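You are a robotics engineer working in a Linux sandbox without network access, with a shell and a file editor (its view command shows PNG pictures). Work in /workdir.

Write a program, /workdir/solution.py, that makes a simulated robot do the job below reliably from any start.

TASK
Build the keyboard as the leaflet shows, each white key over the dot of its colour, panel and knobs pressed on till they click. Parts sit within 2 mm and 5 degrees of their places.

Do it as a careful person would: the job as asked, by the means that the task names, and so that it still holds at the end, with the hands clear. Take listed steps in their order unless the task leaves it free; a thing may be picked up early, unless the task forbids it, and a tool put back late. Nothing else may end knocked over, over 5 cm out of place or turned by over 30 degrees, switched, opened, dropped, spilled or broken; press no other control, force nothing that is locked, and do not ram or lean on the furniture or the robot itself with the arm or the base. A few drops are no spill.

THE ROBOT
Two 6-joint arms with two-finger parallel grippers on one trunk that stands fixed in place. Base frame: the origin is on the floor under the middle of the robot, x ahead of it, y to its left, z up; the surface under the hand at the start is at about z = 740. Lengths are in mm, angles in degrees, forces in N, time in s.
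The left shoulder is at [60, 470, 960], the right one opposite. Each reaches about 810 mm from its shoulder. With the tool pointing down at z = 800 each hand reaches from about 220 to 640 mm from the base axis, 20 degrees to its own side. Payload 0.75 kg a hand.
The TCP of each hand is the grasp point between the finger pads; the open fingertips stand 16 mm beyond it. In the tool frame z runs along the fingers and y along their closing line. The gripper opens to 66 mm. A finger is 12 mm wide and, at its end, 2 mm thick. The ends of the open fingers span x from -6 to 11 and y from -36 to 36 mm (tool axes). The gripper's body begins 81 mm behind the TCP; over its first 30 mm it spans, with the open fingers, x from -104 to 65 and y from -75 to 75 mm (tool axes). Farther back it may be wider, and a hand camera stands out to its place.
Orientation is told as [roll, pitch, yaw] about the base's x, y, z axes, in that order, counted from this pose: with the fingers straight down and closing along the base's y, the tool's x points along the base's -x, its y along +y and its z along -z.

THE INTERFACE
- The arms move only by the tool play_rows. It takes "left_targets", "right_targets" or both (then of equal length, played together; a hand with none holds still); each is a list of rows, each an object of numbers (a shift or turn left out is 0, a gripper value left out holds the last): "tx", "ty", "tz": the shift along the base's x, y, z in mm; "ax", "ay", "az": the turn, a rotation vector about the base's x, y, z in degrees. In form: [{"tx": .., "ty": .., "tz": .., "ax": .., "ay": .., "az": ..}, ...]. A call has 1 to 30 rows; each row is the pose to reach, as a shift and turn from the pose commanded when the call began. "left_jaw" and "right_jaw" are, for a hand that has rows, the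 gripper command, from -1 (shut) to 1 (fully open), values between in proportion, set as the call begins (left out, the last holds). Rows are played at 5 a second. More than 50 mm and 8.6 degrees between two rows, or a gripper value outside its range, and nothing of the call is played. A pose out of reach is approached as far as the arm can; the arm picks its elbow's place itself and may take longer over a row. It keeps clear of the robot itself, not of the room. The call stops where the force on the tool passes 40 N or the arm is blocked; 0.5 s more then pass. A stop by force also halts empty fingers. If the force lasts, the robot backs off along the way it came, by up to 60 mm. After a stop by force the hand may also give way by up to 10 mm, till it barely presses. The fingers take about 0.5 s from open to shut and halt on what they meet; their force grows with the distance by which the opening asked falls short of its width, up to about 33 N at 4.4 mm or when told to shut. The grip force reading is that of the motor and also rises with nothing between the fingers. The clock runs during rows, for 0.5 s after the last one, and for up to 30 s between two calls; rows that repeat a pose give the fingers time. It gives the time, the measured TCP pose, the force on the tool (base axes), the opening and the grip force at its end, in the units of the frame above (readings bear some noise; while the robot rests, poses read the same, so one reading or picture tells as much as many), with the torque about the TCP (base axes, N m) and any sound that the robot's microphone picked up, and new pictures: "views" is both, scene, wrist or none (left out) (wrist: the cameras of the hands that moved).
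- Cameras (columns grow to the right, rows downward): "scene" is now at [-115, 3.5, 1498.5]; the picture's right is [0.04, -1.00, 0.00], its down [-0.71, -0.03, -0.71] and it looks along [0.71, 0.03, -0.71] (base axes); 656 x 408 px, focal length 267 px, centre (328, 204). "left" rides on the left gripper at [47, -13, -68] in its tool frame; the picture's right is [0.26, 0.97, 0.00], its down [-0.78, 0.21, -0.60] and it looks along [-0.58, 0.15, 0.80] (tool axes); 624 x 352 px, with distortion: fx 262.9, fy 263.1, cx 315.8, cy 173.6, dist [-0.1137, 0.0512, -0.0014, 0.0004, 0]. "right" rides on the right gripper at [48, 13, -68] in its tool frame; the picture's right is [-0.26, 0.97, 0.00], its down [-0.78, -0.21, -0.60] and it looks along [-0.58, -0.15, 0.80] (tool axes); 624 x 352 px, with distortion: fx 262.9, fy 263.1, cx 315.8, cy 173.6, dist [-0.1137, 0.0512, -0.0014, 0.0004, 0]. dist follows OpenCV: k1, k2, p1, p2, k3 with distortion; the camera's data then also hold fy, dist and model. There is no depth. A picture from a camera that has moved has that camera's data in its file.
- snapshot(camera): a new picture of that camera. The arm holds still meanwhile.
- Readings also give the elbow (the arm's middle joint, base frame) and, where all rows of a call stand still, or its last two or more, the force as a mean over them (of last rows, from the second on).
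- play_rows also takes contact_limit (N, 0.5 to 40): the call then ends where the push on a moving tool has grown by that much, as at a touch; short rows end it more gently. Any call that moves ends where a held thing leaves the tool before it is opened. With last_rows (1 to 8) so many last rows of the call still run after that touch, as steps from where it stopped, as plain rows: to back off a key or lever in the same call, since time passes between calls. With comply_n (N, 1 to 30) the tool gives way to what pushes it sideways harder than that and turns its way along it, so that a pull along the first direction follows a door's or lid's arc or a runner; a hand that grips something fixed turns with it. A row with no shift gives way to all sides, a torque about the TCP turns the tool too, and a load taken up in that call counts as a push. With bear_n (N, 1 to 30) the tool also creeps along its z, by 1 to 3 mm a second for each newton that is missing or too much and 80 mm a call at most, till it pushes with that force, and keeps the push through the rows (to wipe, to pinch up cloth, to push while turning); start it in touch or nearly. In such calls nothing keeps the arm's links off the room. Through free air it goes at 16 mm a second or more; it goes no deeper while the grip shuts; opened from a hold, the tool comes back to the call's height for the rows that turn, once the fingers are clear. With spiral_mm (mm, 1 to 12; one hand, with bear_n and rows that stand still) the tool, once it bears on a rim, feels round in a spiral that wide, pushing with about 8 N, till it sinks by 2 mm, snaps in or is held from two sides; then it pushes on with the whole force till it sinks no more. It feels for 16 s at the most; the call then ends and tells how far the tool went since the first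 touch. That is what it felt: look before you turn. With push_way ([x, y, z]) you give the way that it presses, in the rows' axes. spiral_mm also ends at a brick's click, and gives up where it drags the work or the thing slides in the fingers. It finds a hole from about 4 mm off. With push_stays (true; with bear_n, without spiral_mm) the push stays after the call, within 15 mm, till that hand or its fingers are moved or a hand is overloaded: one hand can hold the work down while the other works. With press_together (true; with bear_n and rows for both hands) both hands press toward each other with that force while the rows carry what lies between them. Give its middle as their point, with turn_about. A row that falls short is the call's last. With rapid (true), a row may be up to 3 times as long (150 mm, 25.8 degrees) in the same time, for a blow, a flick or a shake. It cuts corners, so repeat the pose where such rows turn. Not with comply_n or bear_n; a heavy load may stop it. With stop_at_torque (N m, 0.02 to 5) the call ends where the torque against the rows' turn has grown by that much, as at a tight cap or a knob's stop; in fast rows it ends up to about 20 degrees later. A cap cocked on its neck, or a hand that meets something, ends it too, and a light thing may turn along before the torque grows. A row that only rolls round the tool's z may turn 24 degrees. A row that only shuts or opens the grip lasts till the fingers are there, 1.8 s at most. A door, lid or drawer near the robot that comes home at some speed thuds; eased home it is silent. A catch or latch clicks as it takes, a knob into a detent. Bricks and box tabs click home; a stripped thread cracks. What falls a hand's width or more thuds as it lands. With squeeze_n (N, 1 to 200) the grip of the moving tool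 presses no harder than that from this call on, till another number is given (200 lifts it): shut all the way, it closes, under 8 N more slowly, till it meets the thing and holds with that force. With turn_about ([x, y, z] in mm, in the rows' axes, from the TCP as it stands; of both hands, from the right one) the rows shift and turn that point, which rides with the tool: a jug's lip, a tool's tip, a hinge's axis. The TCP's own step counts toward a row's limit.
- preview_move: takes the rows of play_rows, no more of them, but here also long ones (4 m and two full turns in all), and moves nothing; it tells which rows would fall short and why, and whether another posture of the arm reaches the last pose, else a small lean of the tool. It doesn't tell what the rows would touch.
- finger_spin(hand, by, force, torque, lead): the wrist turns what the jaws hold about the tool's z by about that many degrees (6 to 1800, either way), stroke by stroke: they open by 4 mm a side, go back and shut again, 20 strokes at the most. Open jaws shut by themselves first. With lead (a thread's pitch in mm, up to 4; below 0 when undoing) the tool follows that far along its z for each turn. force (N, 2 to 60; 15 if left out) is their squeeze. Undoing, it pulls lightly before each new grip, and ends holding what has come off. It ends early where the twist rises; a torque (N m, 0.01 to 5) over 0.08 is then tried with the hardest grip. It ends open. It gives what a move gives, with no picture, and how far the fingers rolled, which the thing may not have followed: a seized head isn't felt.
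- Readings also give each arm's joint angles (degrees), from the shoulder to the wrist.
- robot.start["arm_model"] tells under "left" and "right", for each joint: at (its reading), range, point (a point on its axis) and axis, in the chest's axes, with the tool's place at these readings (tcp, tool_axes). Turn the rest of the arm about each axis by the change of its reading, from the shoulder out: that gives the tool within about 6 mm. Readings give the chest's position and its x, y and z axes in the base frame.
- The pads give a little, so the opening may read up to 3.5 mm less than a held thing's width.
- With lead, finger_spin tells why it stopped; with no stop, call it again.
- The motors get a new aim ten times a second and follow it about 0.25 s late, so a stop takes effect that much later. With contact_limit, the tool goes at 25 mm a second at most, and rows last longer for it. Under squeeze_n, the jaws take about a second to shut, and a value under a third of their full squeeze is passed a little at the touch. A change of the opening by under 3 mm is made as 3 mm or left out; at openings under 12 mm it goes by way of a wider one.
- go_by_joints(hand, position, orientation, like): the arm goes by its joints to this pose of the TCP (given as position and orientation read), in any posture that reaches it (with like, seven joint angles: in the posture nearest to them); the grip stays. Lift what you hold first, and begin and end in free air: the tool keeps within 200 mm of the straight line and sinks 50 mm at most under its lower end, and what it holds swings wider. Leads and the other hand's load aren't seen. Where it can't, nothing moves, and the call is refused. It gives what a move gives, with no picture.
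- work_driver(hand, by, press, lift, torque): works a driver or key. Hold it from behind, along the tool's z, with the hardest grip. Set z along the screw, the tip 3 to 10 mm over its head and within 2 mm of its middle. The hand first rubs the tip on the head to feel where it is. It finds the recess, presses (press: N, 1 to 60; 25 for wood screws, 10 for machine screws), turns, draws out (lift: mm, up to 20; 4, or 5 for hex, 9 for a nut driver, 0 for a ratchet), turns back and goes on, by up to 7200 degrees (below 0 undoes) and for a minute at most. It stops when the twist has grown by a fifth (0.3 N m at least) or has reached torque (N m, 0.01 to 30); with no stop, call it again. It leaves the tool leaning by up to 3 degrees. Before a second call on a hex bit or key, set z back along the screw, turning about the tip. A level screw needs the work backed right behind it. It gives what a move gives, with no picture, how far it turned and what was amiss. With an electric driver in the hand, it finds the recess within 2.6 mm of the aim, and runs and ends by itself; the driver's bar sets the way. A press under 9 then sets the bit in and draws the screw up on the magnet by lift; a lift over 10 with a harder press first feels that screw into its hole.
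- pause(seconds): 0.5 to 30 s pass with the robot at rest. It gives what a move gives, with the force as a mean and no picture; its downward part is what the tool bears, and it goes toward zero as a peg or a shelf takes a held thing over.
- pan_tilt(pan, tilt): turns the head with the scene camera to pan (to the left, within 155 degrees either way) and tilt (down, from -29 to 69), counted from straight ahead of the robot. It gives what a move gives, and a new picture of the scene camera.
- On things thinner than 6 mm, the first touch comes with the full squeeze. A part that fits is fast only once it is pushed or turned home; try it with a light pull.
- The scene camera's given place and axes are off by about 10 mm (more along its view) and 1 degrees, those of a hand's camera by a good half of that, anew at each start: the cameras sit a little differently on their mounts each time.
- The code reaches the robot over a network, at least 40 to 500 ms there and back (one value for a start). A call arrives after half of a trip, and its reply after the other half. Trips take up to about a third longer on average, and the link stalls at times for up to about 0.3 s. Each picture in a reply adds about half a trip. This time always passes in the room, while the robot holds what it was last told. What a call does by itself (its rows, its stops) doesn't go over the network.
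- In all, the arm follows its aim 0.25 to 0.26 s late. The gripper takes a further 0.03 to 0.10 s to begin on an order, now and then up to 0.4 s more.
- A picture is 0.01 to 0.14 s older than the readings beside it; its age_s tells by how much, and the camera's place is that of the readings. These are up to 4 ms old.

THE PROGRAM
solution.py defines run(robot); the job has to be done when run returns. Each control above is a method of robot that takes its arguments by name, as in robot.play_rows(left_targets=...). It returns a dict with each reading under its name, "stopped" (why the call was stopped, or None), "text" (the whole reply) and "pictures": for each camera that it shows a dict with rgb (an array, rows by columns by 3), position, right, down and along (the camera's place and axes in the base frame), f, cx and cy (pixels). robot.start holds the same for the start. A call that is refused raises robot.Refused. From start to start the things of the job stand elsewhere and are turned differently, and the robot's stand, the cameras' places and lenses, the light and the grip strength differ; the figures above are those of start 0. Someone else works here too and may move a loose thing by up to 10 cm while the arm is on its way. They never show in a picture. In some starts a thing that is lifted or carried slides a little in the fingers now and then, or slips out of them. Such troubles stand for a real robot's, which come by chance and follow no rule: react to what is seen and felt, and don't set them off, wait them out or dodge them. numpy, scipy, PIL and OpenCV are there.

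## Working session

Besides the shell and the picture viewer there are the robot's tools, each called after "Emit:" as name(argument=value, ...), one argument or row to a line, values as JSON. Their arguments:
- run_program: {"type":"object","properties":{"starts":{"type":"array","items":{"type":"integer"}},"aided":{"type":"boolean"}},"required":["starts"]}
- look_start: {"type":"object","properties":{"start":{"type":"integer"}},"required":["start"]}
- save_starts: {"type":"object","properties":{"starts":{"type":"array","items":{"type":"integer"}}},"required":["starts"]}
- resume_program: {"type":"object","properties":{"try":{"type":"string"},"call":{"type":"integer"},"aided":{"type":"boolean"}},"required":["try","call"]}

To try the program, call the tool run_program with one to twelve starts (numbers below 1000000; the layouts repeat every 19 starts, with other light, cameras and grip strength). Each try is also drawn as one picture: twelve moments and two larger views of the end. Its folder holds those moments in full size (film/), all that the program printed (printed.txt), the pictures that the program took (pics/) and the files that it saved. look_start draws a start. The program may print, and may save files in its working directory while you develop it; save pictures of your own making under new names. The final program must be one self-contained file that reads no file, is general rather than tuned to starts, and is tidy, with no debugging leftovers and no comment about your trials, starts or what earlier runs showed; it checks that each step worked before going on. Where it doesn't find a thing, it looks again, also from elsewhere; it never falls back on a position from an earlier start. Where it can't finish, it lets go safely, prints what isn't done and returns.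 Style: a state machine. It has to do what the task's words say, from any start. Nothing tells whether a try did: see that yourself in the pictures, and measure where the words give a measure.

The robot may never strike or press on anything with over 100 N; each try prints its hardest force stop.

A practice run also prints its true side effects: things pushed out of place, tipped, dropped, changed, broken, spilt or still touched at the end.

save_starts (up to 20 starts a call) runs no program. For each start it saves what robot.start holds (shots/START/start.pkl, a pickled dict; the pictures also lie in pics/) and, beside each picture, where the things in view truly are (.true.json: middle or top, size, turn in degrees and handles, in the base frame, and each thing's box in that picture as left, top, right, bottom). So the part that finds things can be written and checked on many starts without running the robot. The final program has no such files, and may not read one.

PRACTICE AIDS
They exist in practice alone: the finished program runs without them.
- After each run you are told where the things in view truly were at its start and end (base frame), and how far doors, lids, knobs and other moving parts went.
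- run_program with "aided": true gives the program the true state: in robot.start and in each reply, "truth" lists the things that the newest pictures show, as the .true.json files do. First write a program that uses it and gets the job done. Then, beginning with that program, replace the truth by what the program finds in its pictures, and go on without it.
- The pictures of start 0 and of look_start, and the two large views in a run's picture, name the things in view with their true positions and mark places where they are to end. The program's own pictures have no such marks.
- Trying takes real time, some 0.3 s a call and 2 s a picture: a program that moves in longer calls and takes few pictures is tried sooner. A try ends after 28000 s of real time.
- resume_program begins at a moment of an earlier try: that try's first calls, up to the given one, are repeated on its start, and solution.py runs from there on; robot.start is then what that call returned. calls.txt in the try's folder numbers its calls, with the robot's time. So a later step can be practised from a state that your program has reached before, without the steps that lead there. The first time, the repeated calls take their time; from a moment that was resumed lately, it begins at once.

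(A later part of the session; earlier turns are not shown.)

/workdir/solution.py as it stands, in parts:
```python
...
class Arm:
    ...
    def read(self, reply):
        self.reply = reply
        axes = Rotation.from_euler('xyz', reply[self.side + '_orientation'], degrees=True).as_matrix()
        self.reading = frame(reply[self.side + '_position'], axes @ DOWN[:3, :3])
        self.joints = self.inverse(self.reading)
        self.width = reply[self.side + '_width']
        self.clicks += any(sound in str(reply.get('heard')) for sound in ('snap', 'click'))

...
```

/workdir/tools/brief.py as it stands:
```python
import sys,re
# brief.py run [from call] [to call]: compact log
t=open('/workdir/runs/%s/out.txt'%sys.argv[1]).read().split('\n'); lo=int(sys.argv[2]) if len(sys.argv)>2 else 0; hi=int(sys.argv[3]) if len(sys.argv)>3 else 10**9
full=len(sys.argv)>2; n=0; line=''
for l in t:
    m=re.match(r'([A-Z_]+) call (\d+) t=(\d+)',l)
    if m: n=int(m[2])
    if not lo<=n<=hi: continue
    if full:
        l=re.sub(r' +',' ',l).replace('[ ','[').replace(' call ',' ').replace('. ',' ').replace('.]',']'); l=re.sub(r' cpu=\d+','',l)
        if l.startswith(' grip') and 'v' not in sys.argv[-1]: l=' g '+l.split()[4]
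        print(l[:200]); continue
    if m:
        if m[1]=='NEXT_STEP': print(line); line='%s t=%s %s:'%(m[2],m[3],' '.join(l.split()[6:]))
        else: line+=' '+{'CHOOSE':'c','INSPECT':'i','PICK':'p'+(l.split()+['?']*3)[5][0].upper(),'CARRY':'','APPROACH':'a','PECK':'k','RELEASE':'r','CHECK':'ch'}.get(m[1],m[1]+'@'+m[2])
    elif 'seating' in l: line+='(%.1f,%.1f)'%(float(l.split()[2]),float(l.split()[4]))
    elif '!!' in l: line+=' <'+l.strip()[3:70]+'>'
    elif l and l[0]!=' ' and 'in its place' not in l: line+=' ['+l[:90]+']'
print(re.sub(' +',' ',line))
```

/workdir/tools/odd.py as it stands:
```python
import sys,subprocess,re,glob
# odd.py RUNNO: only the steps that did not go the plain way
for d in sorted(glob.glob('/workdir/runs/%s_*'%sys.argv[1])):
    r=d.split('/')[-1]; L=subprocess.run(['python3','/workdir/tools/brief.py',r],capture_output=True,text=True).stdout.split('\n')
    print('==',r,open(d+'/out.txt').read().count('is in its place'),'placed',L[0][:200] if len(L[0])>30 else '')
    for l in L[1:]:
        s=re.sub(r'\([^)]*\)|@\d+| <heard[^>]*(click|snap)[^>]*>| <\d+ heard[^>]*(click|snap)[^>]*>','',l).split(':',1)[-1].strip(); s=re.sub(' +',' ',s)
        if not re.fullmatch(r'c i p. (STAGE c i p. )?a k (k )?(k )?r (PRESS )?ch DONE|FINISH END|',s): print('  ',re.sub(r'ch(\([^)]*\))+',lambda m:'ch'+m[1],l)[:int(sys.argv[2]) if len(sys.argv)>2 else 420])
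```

```bash
cd /workdir; grep -c "is in its place" runs/035_*/out.txt; python3 tools/odd.py 035; python3 tools/pecks2.py 035
```

```text
runs/035_start190/out.txt:19
runs/035_start193/out.txt:19
runs/035_start194/out.txt:19
runs/035_start195/out.txt:19
runs/035_start196/out.txt:19
runs/035_start200/out.txt:19
runs/035_start203/out.txt:19
runs/035_start204/out.txt:19
runs/035_start207/out.txt:19
runs/035_start208/out.txt:19
== 035_start190 19 placed 
   190 t=593 purple key: c i c i c i pR  a k(0.3,7.7)(0.6,3.5) r ch(0.4,-0.0) DONE@209
== 035_start193 19 placed 
   249 t=729 black key 1: c DRAW_CASE@249 LOCATE_CASE@258 c i pR  STAGE@270 c i pL  a k(0.8,7.2)(0.5,5.7) r ch(0.9,0.8) DONE@294
   464 t=1323 knob 1: c i pR  a k(2.1,11.1) k(1.5,11.0) k(0.9,11.2) k(0.8,10.1) k(0.6,10.3) k(0.3,10.3) k(0.9,9.9) k(1.5,9.6) k  STAGE@505 c i pR  a k(0.7,6.9)(0.5,1.9) r PRESS@525 <533 heard: snap> ch(0.1,-0.6) DONE@536
== 035_start194 19 placed 
== 035_start195 19 placed 
   151 t=478 teal key: c i pL  STAGE@159 c i c i pR  a k(1.4,9.8)(1.6,9.2) k(0.4,8.3)(0.7,3.5) r ch(0.6,-0.3) DONE@188
   203 t=616 purple key: c i pL  STAGE@212 c i pR  a k(2.1,13.1) k(4.4,19.3) k(2.6,14.8) k(0.8,10.2)(0.8,3.3) r ch(0.5,0.5) DONE@245
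== 035_start196 19 placed 
   81 t=319 orange key: c i c i pR  a k(4.2,16.5) k(0.3,7.0)(0.4,1.8) r ch(0.3,-0.4) DONE@104
   269 t=830 black key 2: c i pL  STAGE@277 c i pR  a k(2.0,13.3) k(3.7,16.6) k(0.4,10.4) k(3.5,19.3) k(0.9,6.9)(1.0,8.3) r ch(0.7,-0.2) DONE@319
   319 t=969 black key 3: c i pL  STAGE@327 c i pR  a k(3.0,16.3) k(2.4,16.2) k(2.5,16.3) k(0.7,7.4)(0.5,0.6) r ch(0.8,0.3) DONE@361
   539 t=1574 knob 3: c i pR  STAGE@546 c i pR  a k(0.1,10.2) k(0.4,10.3) k(0.3,10.1) k(0.9,6.7)(0.7,1.7) r PRESS@580 <588 heard: snap> ch(0.6,-0.4) DONE@591
== 035_start200 19 placed 
   67 t=262 red key: c i pL  STAGE@75 [stopped: something is in the way] BACK_OFF@78  STAGE@79 c i pR  a k(0.6,9.1)(1.4,3.8) r ch(0.7,-0.2) DONE@103
   156 t=523 teal key: c i pL c i pL  STAGE@174 c i pR  a k(0.9,9.7)(0.7,2.1) r ch(0.3,-0.1) DONE@196
   450 t=1384 panel: c i pL  STAGE@458 c i pR  a k [stopped: something is in the way] BACK_OFF@475  a k(2.1,13.8)(0.5,3.0) r PRESS@483 <492 heard: snap> ch(0.9,1.2) DONE@495
   495 t=1505 knob 1: c i pR  a k(0.6,9.5)(3.4,5.7) k(0.7,7.8)(1.6,7.4) r PRESS@515 PRESS@525 PRESS@535 ch(0.8,0.2) MEND@549(9.4,20.4) RUMMAGE@549(16.4,1.4)(16.4,1.4) c i pR  STAGE@563 c i pR  a k(0.3,6.7)(0.4,2.5) r PRESS@584 <592 heard: snap> ch(0.1,-0.6) DONE@595
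== 035_start203 19 placed 
   152 t=467 teal key: c i pR  HAND_OVER@160  STAGE@172 c i c i pL  HAND_OVER@187  STAGE@197 c i pR  a k(0.5,8.7)(0.8,1.9) r ch(0.6,-0.4) DONE@221
   221 t=672 blue key: c i pR  STAGE@229 c i pR <242 stopped in row 6 (right hand): the held thing left the tool; th> [stopped: stopped in row 6 (right hand): the held thing left the tool; the commanded pose i] BACK_OFF@242 LOST@242 c i pR  a k(0.5,8.8)(0.7,2.9) r ch(0.5,-0.1) DONE@258
   504 t=1424 knob 1: c i c i pR  a k(0.8,7.2)(0.8,2.8) r PRESS@520 <526 heard: snap> ch(0.4,-0.1) DONE@529
   529 t=1485 knob 2: c i pR  a k(0.6,9.8) k(0.4,9.6)(2.1,8.7) k(2.3,10.0) k(1.9,6.2)(1.9,4.0) r PRESS@556 <563 heard: snap> ch(0.7,-1.2) DONE@566
== 035_start204 19 placed 
   75 t=300 orange key: c i c FIND@78 c i pR  a k(2.7,15.8) k(0.8,8.5)(0.8,4.0) r ch(0.6,0.2) DONE@99
   139 t=492 teal key: c i c i c i c i pL  STAGE@153 c i pR  a k(0.5,8.8)(0.6,1.2) r ch(0.6,-0.0) DONE@175
   204 t=719 purple key: c i pL  HAND_OVER@212  STAGE@222 c i pR  a k(0.6,8.0)(0.4,2.2) r ch(0.3,-0.1) DONE@244
   340 t=1098 black key 5: c FIND@340 c i c FIND@343 c i pL  STAGE@353 c i pR  a k(0.3,8.8)(0.4,2.8) r ch(0.2,-0.3) DONE@374
== 035_start207 19 placed 
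   51 t=237 contact strip: c i pR  a k(1.5,5.9) r ch(2.0,6.7) MEND@70(2.1,7.0) PRESS@70 ch(2.5,6.9) MEND@79(2.5,7.1) c i pR  a k(0.7,4.0) r ch(0.5,-0.3) DONE@94
   259 t=776 pink key: c i pR <267 stopped in row 3 (right hand): the held thing left the tool; th> [stopped: stopped in row 3 (right hand): the held thing left the tool; the commanded pose i] BACK_OFF@267 LOST@267 c i pR  STAGE@280 c i pR  a k(0.7,8.3) r ch(0.5,0.1) DONE@302
   302 t=900 black key 1: c i c i pL  a k(0.9,8.5)(1.0,4.1) r ch(0.9,1.0) DONE@322
   337 t=998 black key 3: c i pR  a k(1.6,11.6) k(1.9,14.8) k(0.5,14.1) k(1.5,10.1)(2.0,5.8) r ch(0.7,1.6) DONE@368
   402 t=1170 black key 5: c FIND@402 c i pL  HAND_OVER@412  STAGE@423 c i pR  a k(1.1,14.4) k(0.4,8.5)(1.1,5.5) r ch(2.0,3.2) MEND@452(1.9,1.1) PRESS@452 ch(1.0,0.2) DONE@460
== 035_start208 19 placed 
   99 t=362 yellow key: c i pL  HAND_OVER@108  STAGE@119 c i c i pL  a k(0.2,7.3)(0.7,2.9) r ch(0.4,0.3) DONE@144
   160 t=556 teal key: c i pL  a k(4.4,13.2) k(3.7,12.8) k(3.1,12.7) k(3.2,12.9) k(0.6,9.6)(0.4,0.2) r ch(0.6,-0.2) DONE@194
   313 t=979 black key 4: c i pL  a k(2.7,17.7) k(2.5,16.2) k(3.6,16.7) k(3.3,17.9) k(0.8,8.6)(4.8,11.6) k  STAGE@344  STAGE@349 c i pR  a k(0.6,7.4)(1.2,2.5) r ch(0.9,0.5) DONE@372
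   526 t=1545 knob 3: c i pR  STAGE@534 c i pR  STAGE@546 c i pR  a k(2.6,10.1) k(2.4,10.0) k(0.5,9.4)(2.5,8.6) k(2.7,8.8) k(0.9,10.1) k(0.9,10.1) k(0.8,10.4) k(1.2,10.0) k  STAGE@597 c i pR  a k(1.0,6.8)(1.0,4.1) r PRESS@617 <624 heard: snap> ch(1.1,-1.5) DONE@627
('black', 'left') first 9/12 all 11/18 by k [(1, 2, 3), (2, 0, 1), (3, 0, 1), (4, 0, 1)]
     good miss [-0.06  0.09] [0.19 0.23] seen [-0.27  0.19] bad z [8, 9, 9, 15, 16, 16, 16]
('black', 'right') first 28/39 all 39/58 by k [(1, 7, 11), (2, 1, 4), (3, 2, 3), (4, 1, 1)]
     good miss [ 0.17 -0.15] [0.42 0.34] seen [ 0.17 -0.11] bad z [7, 7, 9, 9, 13, 13, 14, 14, 15, 15, 15, 15, 15, 15, 15, 16, 17, 17, 19]
('contact strip', 'right') first 8/11 all 11/15 by k [(1, 2, 3), (2, 1, 1)]
     good miss [-0.16  0.27] [0.61 0.37] seen [-0.19 -0.13] bad z [6, 6, 6, 7]
('knob', 'right') first 21/33 all 31/64 by k [(1, 5, 12), (2, 3, 7), (3, 2, 4), (4, 0, 2), (5, 0, 2), (6, 0, 2), (7, 0, 2)]
     good miss [-0.18  0.26] [0.41 0.55] seen [-0.39 -0.02] bad z [9, 9, 10, 10, 10, 10, 10, 10, 10, 10, 10, 10, 10, 10, 10, 10, 10, 10, 10, 10, 10, 10, 10, 10, 10, 10, 11, 11, 11, 11, 11, 11, 11]
('panel', 'left') first 0/1 all 1/2 by k [(1, 1, 1)]
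     good miss [-1.22 -0.84] [0. 0.] seen [-0.78 -0.25] bad z [20]
('panel', 'right') first 8/9 all 9/10 by k [(1, 1, 1)]
     good miss [-0.74  0.15] [0.41 0.52] seen [-0.24 -0.23] bad z [13]
('wheel', 'left') first 2/4 all 4/6 by k [(1, 2, 2)]
     good miss [ 0.39 -0.49] [0.97 0.79] seen [ 0.05 -0.37] bad z [26, 27]
('wheel', 'right') first 5/6 all 6/7 by k [(1, 1, 1)]
     good miss [-0.74  0.49] [0.51 1.  ] seen [-0.11  0.46] bad z [5]
('white', 'left') first 8/9 all 9/13 by k [(1, 0, 1), (2, 0, 1), (3, 0, 1), (4, 1, 1)]
     good miss [ 0.14 -0.22] [0.42 0.5 ] seen [-0.28 -0.16] bad z [12, 13, 13, 13]
('white', 'right') first 56/71 all 71/92 by k [(1, 10, 15), (2, 4, 5), (3, 1, 1)]
     good miss [ 0.12 -0.13] [0.43 0.39] seen [-0.33 -0.15] bad z [1, 9, 11, 15, 15, 15, 15, 15, 15, 16, 16, 16, 16, 16, 16, 16, 16, 16, 17, 17, 18]
```

```bash
cd /workdir; cat tools/build.sh; tools/build.sh; wc -l solution.py; python3 -c "import ast;ast.parse(open('solution.py').read())"; grep -n -i -E "open\(|pickle|truth|debug|trial|start [0-9]|run [0-9]|imwrite|\.save|TODO|xxx" solution.py; sed -n 1,420p solution.py
```

```text
#!/bin/bash
# build.sh [experiment file]: joins src (and an experiment) into solution.py
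cd /workdir; cat src/*.py $1 > solution.py; python3 -m py_compile solution.py && wc -l solution.py
2267 solution.py
2267 solution.py
"""Builds the toy keyboard: contact strip, white keys, black keys, wheel, panel and knobs.

Lengths are in mm and angles in degrees. Poses are 4x4 matrices in the robot's base frame.
"""
import copy
import functools
import itertools

import cv2
import numpy as np
from scipy.optimize import least_squares
from scipy.spatial import ConvexHull, cKDTree
from scipy.spatial.transform import Rotation


# ---------------------------------------------------------------- frames

SAME = np.eye(4)


def frame(position, axes):
    pose = np.eye(4)
    pose[:3, :3], pose[:3, 3] = axes, position
    return pose


def shift(x=0.0, y=0.0, z=0.0):
    pose = np.eye(4)
    pose[:3, 3] = x, y, z
    return pose


def turn(axis, angle):
    i, j = {'x': (1, 2), 'y': (2, 0), 'z': (0, 1)}[axis]
    pose = np.eye(4)
    pose[i, i] = pose[j, j] = np.cos(np.radians(angle))
    pose[j, i] = np.sin(np.radians(angle))
    pose[i, j] = -pose[j, i]
    return pose


def twist(motion):
    """The pose for a shift and a rotation vector."""
    return frame(motion[:3], cv2.Rodrigues(np.radians(motion[3:6]))[0])


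def untwist(pose):
    return np.r_[pose[:3, 3], Rotation.from_matrix(pose[:3, :3]).as_rotvec(degrees=True)]


def inv(pose):
    return frame(-pose[:3, :3].T @ pose[:3, 3], pose[:3, :3].T)


def apply(pose, points):
    return np.asarray(points, float) @ pose[:3, :3].T + pose[:3, 3]


def norm(vectors):
    return np.linalg.norm(vectors, axis=-1)


def heading(vector):
    return np.degrees(np.arctan2(vector[1], vector[0]))


def angle_between(a, b):
    return np.degrees(np.arccos(np.clip(np.dot(a, b) / (norm(a) * norm(b)), -1, 1)))


# ---------------------------------------------------------------- shapes

class Solid:
    """A convex prism over an anticlockwise outline, or a frustum from it up to a second one."""

    def __init__(self, outline, bottom, top, place=SAME, smooth=False, roof=None):
        n = len(outline)
        foot, roof = np.c_[outline, np.full(n, bottom)], np.c_[outline if roof is None else roof, np.full(n, top)]
        sides = np.cross(np.roll(foot, -1, 0) - foot, roof - foot)
        self.corners = apply(place, np.r_[foot, roof])
        self.normals = np.r_[sides / norm(sides)[:, None], [[0, 0, -1], [0, 0, 1]]] @ place[:3, :3].T
        self.offsets = (self.normals @ self.corners.T).max(1)
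        self.edges = []
        for i in range(n):
            j = (i + 1) % n
            self.edges += [(i, j, i, n, False), (n + i, n + j, i, n + 1, False), (j, n + j, i, j, smooth)]

    def moved(self, pose):
        other = copy.copy(self)
        other.corners, other.normals = apply(pose, self.corners), self.normals @ pose[:3, :3].T
        other.offsets = self.offsets + other.normals @ pose[:3, 3]
        return other

    def depth(self, points):
        """How far points lie inside (negative: outside)."""
        return (self.offsets - points @ self.normals.T).min(-1)

    def hides(self, points, eye):
        room = self.offsets - 0.15 - points @ self.normals.T
        rate = (eye - points) @ self.normals.T
        reach = room / np.where(np.abs(rate) < 1e-9, 1e-9, rate)
        enter = np.where(rate < 0, reach, 0).max(1)
        return np.maximum(enter, 0) < np.where(rate >= 0, reach, 1).min(1)


def rectangle(x0, x1, y0, y1):
    return [(x0, y0), (x1, y0), (x1, y1), (x0, y1)]


def box(x0, x1, y0, y1, z0, z1):
    return Solid(rectangle(x0, x1, y0, y1), z0, z1)


def circle(x, y, radius, count):
    angles = np.arange(count) * 2 * np.pi / count
    return np.c_[x + radius * np.cos(angles), y + radius * np.sin(angles)]


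def cylinder(x, y, radius, z0, z1, place=SAME, count=24):
    return Solid(circle(x, y, radius * (1 + 3.3 / count ** 2), count), z0, z1, place, smooth=True)


def ring(x, y, z, radius, facing=1):
    """Edge samples of a flat round mark: point, tangent, the two faces' normals, smoothness."""
    flat = circle(0, 0, 1, 16 if radius > 4 else 10)
    return [np.r_[x + radius * c, y + radius * s, z, -s * facing, c * facing, 0, 0, 0, facing, 0, 0, facing, 0] for c, s in flat]


class Shape:
    """A union of solids with samples along its creases. Tone: 1 for white, -1 for black, else 0."""

    def __init__(self, solids, marks=(), tone=0, step=3.0):
        self.solids, self.tone = solids, tone
        rows = []
        for solid in solids:
            for i, j, first, second, smooth in solid.edges:
                a, b = solid.corners[i], solid.corners[j]
                count = max(1, round(norm(b - a) / step))
                rest = np.r_[(b - a) / norm(b - a), solid.normals[first], solid.normals[second], smooth]
                rows += [np.r_[a + (b - a) * (k + 0.5) / count, rest] for k in range(count)]
        rows = np.array(rows)
        covered = [self.depth(rows[:, :3] + 0.1 * sign * (rows[:, 6:9] - rows[:, 9:12]) * (1 - rows[:, 12:])) > 0
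                   for sign in (1, -1)]
        buried = self.depth(rows[:, :3] + 0.1 * (rows[:, 6:9] + rows[:, 9:12])) > 0
        rows = rows[~buried & ((covered[0] == covered[1]) | (rows[:, 12] > 0))]
        self.samples = np.array(list(rows) + [row for mark in marks for row in mark])
        self.corners = np.concatenate([solid.corners for solid in solids])
        self.low, self.high = self.corners.min(0), self.corners.max(0)
        self.middle = (self.low + self.high) / 2

    def moved(self, pose):
        other = copy.copy(self)
        other.solids, other.corners = [solid.moved(pose) for solid in self.solids], apply(pose, self.corners)
        ways = self.samples[:, 3:12].reshape(-1, 3, 3) @ pose[:3, :3].T
        other.middle = apply(pose, self.middle)
        other.samples = np.c_[apply(pose, self.samples[:, :3]), ways.reshape(-1, 9), self.samples[:, 12]]
        return other

    def depth(self, points):
        return np.max([solid.depth(points) for solid in self.solids], 0)

    def hides(self, points, eye):
        return np.any([solid.hides(points, eye) for solid in self.solids], 0)


# ---------------------------------------------------------------- the kit
# The case's frame lies on its floor in the middle of the row of dots, x to the back, y to the left.
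# Each part's frame has the same axes when the part is in its place.

MAT_Z = 749.0
MAT_LEVEL, TABLE_LEVEL = -10.5, -19.5
MAT = box(-113, 222, -348, 393, TABLE_LEVEL, MAT_LEVEL)
TABLE = box(-150, 290, -565, 600, -99, 99)
RAIL_Z = 9.6
PIN_Z = 21.9
DECK_Z = 27.1
FRONT_PINS = [(3.5 - i) * 23.5 for i in range(8)]
REAR_PINS = [86.95, 58.75, 30.55, 16.79, -10.07, -36.93, -63.79, -82.25]
BLACK_PINS = [72.85, 44.65, 3.36, -23.5, -50.36]
SHAFTS = [60.0, 0.0, -60.0]

CASE_WALLS = [box(-20.5, -15.7, -102.7, 148.8, 0, 11.4), box(-15.7, 148.7, -102.7, -95.8, 0, 27.1),
              box(-15.7, 84.1, 143.5, 148.8, 0, 15.0), box(-15.7, 84.1, 95.7, 101.7, 0, 23.3),
              box(84.1, 148.7, 95.7, 148.8, 0, 27.1), box(113.4, 148.7, -95.8, 95.7, 0, DECK_Z)]
CASE_BASE = box(-20.5, 148.7, -102.7, 148.8, -10.5, 0)
CASE = Shape([CASE_BASE] + CASE_WALLS
             + [box(x - 3.9, x + 3.9, -93.9, 93.9, 0, RAIL_Z) for x in (20, 44, 102)]
             + [box(x0, x1, y - 2.5, y + 2.5, 0, 28.5) for x0, x1 in ((21.5, 28.2), (39.2, 45.9)) for y in (111.3, 133.3)]
             + [cylinder(128, y, radius, DECK_Z, top, count=12) for y in SHAFTS for radius, top in ((4.5, 35), (3, 47.3))],
             [ring(0, y, 0, 7.4) for y in FRONT_PINS], step=4.0)
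CASE_HULL = Shape([box(-20.5, 148.7, -102.7, 148.8, -10.5, 11.4), box(-15.7, 148.7, -102.7, 101.7, 11.4, DECK_Z),
                   box(20, 148.7, 101.7, 148.8, 11.4, DECK_Z)], step=50)
CASE_LAYERS = [(Shape([CASE_BASE]), -1), (Shape(CASE_WALLS), 1)]


def white_key(offset, tail):
    return Shape([box(-34, 13.7, -11, 11, 0, 15.7), box(13.7, 91, offset - tail / 2, offset + tail / 2, 0, 15.7)],
                 [ring(-18.1, 0, 15.7, 7.45), ring(0, 0, 0, 1.9, -1), ring(82, offset, 0, 1.9, -1)], tone=1)


WHITE_KEYS = [white_key(rear - front, tail) for front, rear, tail in zip(FRONT_PINS, REAR_PINS, [12.6] * 3 + [11.95] * 4 + [22])]
BLACK_KEY = Shape([box(-9, 67, -5.9, 5.9, 0, 15.8),
                   Solid(rectangle(-8.8, 44.7, -5.75, 5.75), 15.8, 26.8, roof=rectangle(-3.1, 44.7, -5.3, 5.3))], step=2.0)
STRIP = Shape([box(-6.9, 6.9, -92, 92, 0, 5.9)], [ring(0, y, 5.9, 2.2) for y in (-86, 86)])
STRIP_CLOSE_UP = Shape(STRIP.solids, [ring(0, y, 5.9, 2.2) for y in (-86, 86)] + [ring(0, 12.75 * k, 8.55, 2.7) for k in range(-6, 7)])
PANEL = Shape([box(-36.7, 17.3, -93.4, 93.4, 0, 7.7)], [ring(0, y, 7.7, 4.6) for y in SHAFTS], tone=1)
KNOB = Shape([cylinder(0, 0, 9.6, 0, 15.6)], [ring(0, 0, 16.4, 7.2)], tone=-1, step=2.0)
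WHEEL = Shape([cylinder(0, 0, 19.8, -6.7, 6.7, turn('x', 90), 32), cylinder(0, 0, 3, -14, 14, turn('x', 90), 12)], tone=-1)
# ---------------------------------------------------------------- pictures and model fitting

GLARE, GLARE_SPREAD = 0.2, 0.5


class View:
    """An undistorted picture, its camera's pose and the pixels that the fingers leave free."""

    def __init__(self, picture, pose):
        self.pose, self.f = pose, picture['f']
        rgb = picture['rgb'].astype(np.float32)
        height, width = rgb.shape[:2]
        self.centre = np.array([picture['cx'], picture['cy']], float)
        self.free = np.ones((height, width), np.uint8)
        if 'dist' in picture:
            lens = np.array([[self.f, 0, picture['cx']], [0, picture['fy'], picture['cy']], [0, 0, 1]])
            self.centre += (20, 12)
            plain = np.array([[self.f, 0, self.centre[0]], [0, self.f, self.centre[1]], [0, 0, 1]])
            maps = cv2.initUndistortRectifyMap(lens, np.array(picture['dist'], float), None, plain,
                                               (width + 40, height + 24), cv2.CV_32FC1)
            rgb = cv2.remap(rgb, *maps, cv2.INTER_CUBIC, borderMode=cv2.BORDER_REPLICATE)
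            self.free = cv2.remap(self.free, *maps, cv2.INTER_NEAREST)
        self.rgb = rgb
        self.free = cv2.erode(self.free, np.ones((5, 5), np.uint8), borderValue=0)
        self.inside = self.free.copy()

    def project(self, points):
        local = apply(inv(self.pose), points)
        return self.f * local[..., :2] / np.maximum(local[..., 2:], 4.0) + self.centre

    def ground(self, pixels, height):
        """Where the rays through these pixels meet a level plane."""
        pixels = np.asarray(pixels, float)
        rays = ((pixels - self.centre) / self.f) @ self.pose[:3, :2].T + self.pose[:3, 2]
        return self.pose[:3, 3] + rays * (height - self.pose[2, 3]) / np.minimum(rays[..., 2:], -0.05)

    def is_free(self, pixels):
        column, row = np.round(pixels).astype(int).T
        return self.free[np.clip(row, 0, len(self.free) - 1), np.clip(column, 0, self.free.shape[1] - 1)] > 0

    def colours(self, pixels):
        pixels = pixels.astype(np.float32)
        return cv2.remap(self.rgb, pixels[..., 0], pixels[..., 1], cv2.INTER_CUBIC, borderMode=cv2.BORDER_REPLICATE)

    def paint(self, canvas, shape, pose, value=1, origin=(0, 0), top_only=False):
        for solid in shape.solids:
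            corners = solid.corners
            if top_only:
                face = np.argmax(solid.normals @ pose[2, :3])
                corners = corners[corners @ solid.normals[face] > solid.offsets[face] - 0.1]
            fill_hull(canvas, self.project(apply(pose, corners)) - origin, value)
        return canvas

    def visible(self, shape, pose, blockers=()):
        """The shape's edge samples in sight, and for each the way in space toward its brighter side."""
        eye = apply(inv(pose), self.pose[:3, 3])
        rows = shape.samples
        pixels = self.project(apply(pose, rows[:, :3]))
        rays = eye - rows[:, :3]
        rays /= norm(rays)[:, None]
        facing = np.stack([(rows[:, 6:9] * rays).sum(1), (rows[:, 9:12] * rays).sum(1)], 1)
        outline = facing.min(1) <= 0
        keep = np.where(rows[:, 12] > 0, outline & (facing.max(1) > 0), facing.max(1) > 0.12)
        keep &= self.is_free(pixels) & (np.abs((rows[:, 3:6] * rays).sum(1)) < 0.97)
        rows, facing, outline = rows[keep], facing[keep], outline[keep]
        keep = np.ones(len(rows), bool)
        for other, other_pose in [(shape, pose), *blockers]:
            into = inv(other_pose) @ pose
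            if other.solids and len(rows):
                keep &= ~other.hides(apply(into, rows[:, :3]), apply(into, eye))
        rows, facing, outline = rows[keep], facing[keep], outline[keep]
        first, second = rows[:, 6:9], rows[:, 9:12]
        brighter = np.zeros((len(rows), 3))
        if shape.tone < 0:
            brighter = (first + second) * (outline | (facing.min(1) < 0.12))[:, None]
        elif shape.tone > 0:
            up = pose[2, :3]
            for top, side, seen in ((first, second, facing[:, 0]), (second, first, facing[:, 1])):
                brighter -= side * ((top @ up > 0.8) & (side @ up < 0.5) & (seen > 0))[:, None]
        marks = (first == second).all(1)
        brighter[marks] = shape.tone * np.cross(rows[:, 3:6], first)[marks]
        return rows[:, :3], rows[:, 3:6], brighter

    def edges(self, shape, pose, window, blockers=()):
        """Looks for the shape's edges within a window: points, pixels found, normals, and weights with polarities."""
        points, tangents, brighter = self.visible(shape, pose, blockers)
        if not len(points):
            return points, np.zeros((0, 2)), np.zeros((0, 2)), np.zeros(0)
        pixels = self.project(apply(pose, points))
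        along = self.project(apply(pose, points + 0.2 * tangents)) - pixels
        along /= norm(along)[:, None] + 1e-9
        across = along[:, ::-1] * (-1, 1)
        polarity = np.sign(((self.project(apply(pose, points + 0.2 * brighter)) - pixels) * across).sum(1))
        polarity *= norm(brighter) > 0
        steps = np.arange(-window - 1.5, window + 1.51, 0.5)
        track = pixels[:, None] + steps[:, None] * across[:, None]
        profile = sum(self.colours(track + k * along[:, None]) for k in (-1, 0, 1)) / 3
        slope, light_slope = (np.where(polarity[:, None] == 0, norm(change), polarity[:, None] * change.sum(2) / 3 ** 0.5)
                              for change in (level[:, 2:] - level[:, :-2] for level in (profile, profile ** 2)))
        steps, index = steps[1:-1], np.arange(len(points))
        peak = slope[:, 2:-2] * (slope[:, 2:-2] >= np.maximum(slope[:, 1:-3], slope[:, 3:-1]))
        best = np.argmax(peak * np.exp(-0.5 * (steps[2:-2] / window) ** 2), 1)
        weight = np.clip((peak[index, best] - 5) / 15, 0, 1)
        best += 1 + np.argmax([light_slope[index, best + k] for k in (1, 2, 3)], 0)
        before, top, after = (light_slope[index, best + k] for k in (-1, 0, 1))
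        offset = steps[best] + np.clip(0.25 * (before - after) / np.minimum(before - 2 * top + after, -1e-6), -0.4, 0.4)
        worth = np.where((polarity == 0) & (shape.tone != 0), 0.3, 1)
        return points, pixels + (offset + GLARE * polarity)[:, None] * across, across, np.c_[weight * worth, worth, polarity]


def fill_hull(canvas, pixels, value):
    hull = cv2.convexHull(np.round(np.clip(pixels, -3e3, 3e3) * 16).astype(np.int32))
    cv2.fillConvexPoly(canvas, hull, value, cv2.LINE_8, 4)


class Fit:
    """A shape's pose fitted to the edges in some views, held loosely to a guess.

    Each sight is (view, shape, blockers). `spread` gives the guess's uncertainty in the shape's own frame.
    `share` is the part of the expected edges that was found in place and `count` their number; `ends` is
    that part among the edges that fix the shape lengthwise or sideways, whichever is less.
    """

    def __init__(self, sights, guess, spread, windows=(6, 4, 2.5, 2), start=None):
        self.pose = guess if start is None else start
        self.share, self.count, self.ends, self.information = 0.0, 0, 0.0, np.zeros((7, 7))
        hold, self.glare = 1 / np.r_[spread, GLARE_SPREAD] ** 2, 0.0
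        for window in windows:
            found = [(view, *view.edges(shape, self.pose, window, blockers)) for view, shape, blockers in sights]
            found = [item for item in found if len(item[1])]
            if not found:
                return
            weight, worth, polarity = np.concatenate([item[4] for item in found]).T
            for _ in range(4):
                error, slopes = (np.concatenate(part) for part in zip(*(self.misfit(*item[:4]) for item in found)))
                error, slopes = error - self.glare * polarity, np.c_[slopes, -polarity]
                trust = weight / (1 + (3 * error / window) ** 2) * 16 / window ** 2
                self.information = slopes.T @ (slopes * trust[:, None])
                pull = slopes.T @ (trust * error) + hold * np.r_[untwist(inv(guess) @ self.pose), self.glare]
                step = np.linalg.solve(self.information + np.diag(hold), pull)
                self.pose, self.glare = self.pose @ twist(-step), self.glare - step[6]
        weight = weight * np.exp(-0.5 * (error / 0.7) ** 2)
        bearing = slopes[:, :2] ** 2 / (slopes[:, :3] ** 2).sum(1, keepdims=True)
        self.count = weight.sum()
        self.share, self.ends = self.count / worth.sum(), (weight @ bearing / (worth @ bearing + 0.5)).min()

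    @property
    def merit(self):
        return self.share * (self.ends + 0.5) * self.count ** 0.3

    def misfit(self, view, points, pixels, across):
        into = inv(view.pose) @ self.pose
        local = apply(into, points)
        depth = np.maximum(local[:, 2:], 4.0)
        flat = local[:, :2] / depth
        error = ((view.f * flat + view.centre - pixels) * across).sum(1)
        slope = (view.f / depth * np.c_[across, -(across * flat).sum(1)]) @ into[:3, :3]
        return error, np.c_[slope, np.radians(np.cross(points, slope))]


def match(view, evidence, layers, poses, reach, margin=2, top_only=False):
    """Slides each pose's painted outline over a map of evidence: (score, moved pose), the best first."""
    results, shape = [], layers[0][0]
    for pose in poses:
        pixels = view.project(apply(pose, shape.corners))
        low, high = np.floor(pixels.min(0)).astype(int) - margin, np.ceil(pixels.max(0)).astype(int) + margin
        if (high - low).max() > 900:
            continue
        stamp = np.zeros((high - low)[::-1], np.float32)
        for layer, value in layers:
            view.paint(stamp, layer, pose, value, low, top_only)
        window = cv2.warpAffine(evidence, np.float32([[1, 0, reach - low[0]], [0, 1, reach - low[1]]]),
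                                tuple(int(n) for n in high - low + 2 * reach), flags=cv2.INTER_NEAREST)
        _, score, _, place = cv2.minMaxLoc(cv2.matchTemplate(window, stamp, cv2.TM_CCORR))
        middle = apply(pose, shape.middle)
        moved = view.ground(view.project(middle) + np.array(place) - reach, middle[2])
        results.append((score, shift(*(moved - middle)) @ pose))
    return sorted(results, key=lambda result: -result[0])


def best_fit(sights, guess, spread, scatter, tries, windows=(5, 3, 2, 2)):
    """The best of several fits that begin scattered about the guess."""
    random, middle = np.random.default_rng(0), shift(*sights[0][1].middle)
    starts = [guess @ middle @ twist(random.normal(size=6) * scatter * bool(k)) @ inv(middle) for k in range(tries)]
    return max((Fit(sights, guess, spread, windows, start) for start in starts), key=lambda fit: fit.merit)


# ---------------------------------------------------------------- the arms

UPPER_ARM, FOREARM, WRIST_TO_TCP = (60.0, 300.0), 300.0, 199.7
JOINT_LOW = np.array([-150.0, -60.0, 26.0, -160.0, 12.0, -168.0])
JOINT_HIGH = np.array([150.0, 68.8, 165.0, 160.0, 120.0, 168.0])
HALF_SLACK = np.array([0.13, 0.83, 0.35, 0.11, 0.18, 0.17])
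RUN_UP = np.array([0.15, 0.45, 0.3, 0.3, 0.3, 0.4])
EASY_ROOM = np.array([10.0, 10.0, 25.0, 15.0, 15.0, 12.0])
STIFFNESS = np.radians([300.0, 248.0, 232.0, 60.0, 500.0, 500.0]) * 1000
PARKED = np.array([-15.0, 5, 105, 0, 65, -80])
DOWN = turn('y', 180)
DOWNWARD = np.array([0.0, 0.0, -1.0])
TIP = (4.25, 0.0, 16.1)
OPEN = 66.0
# Balls round the hand and wrist (middle, radius) that the robot keeps off its platform's front edge (x, z).
BALLS = np.array([(3, 34, -5, 34), (3, -34, -5, 34), (1, 30, -71, 62), (1, -30, -71, 62), (-92, 0, -113, 43), (0, 0, -203, 67)])
PLATFORM_EDGE = np.array([[157.0], [830.0]])

MOUNTS = {side: frame((47.6, 12.55 * s, -68.15), Rotation.from_matrix(
    [[-0.256 * s, -0.7757, -0.5769], [0.9667, -0.2055 * s, -0.1528 * s], [0, -0.5968, 0.8024]]).as_matrix())
    for side, s in (('left', -1), ('right', 1))}

# One finger in the tool's frame, y counted from its inner face: its straight edges, and two hulls.
FINGER_EDGES = [((8.8, 2.73, 14.69), (17.31, 19.73, -24.57), 30), ((7.2, -0.08, 16.2), (1.4, -0.13, 16.13), 6),
                ((-1.24, 0.05, 14.28), (-19.61, 5.18, -35.83), 30)]
```

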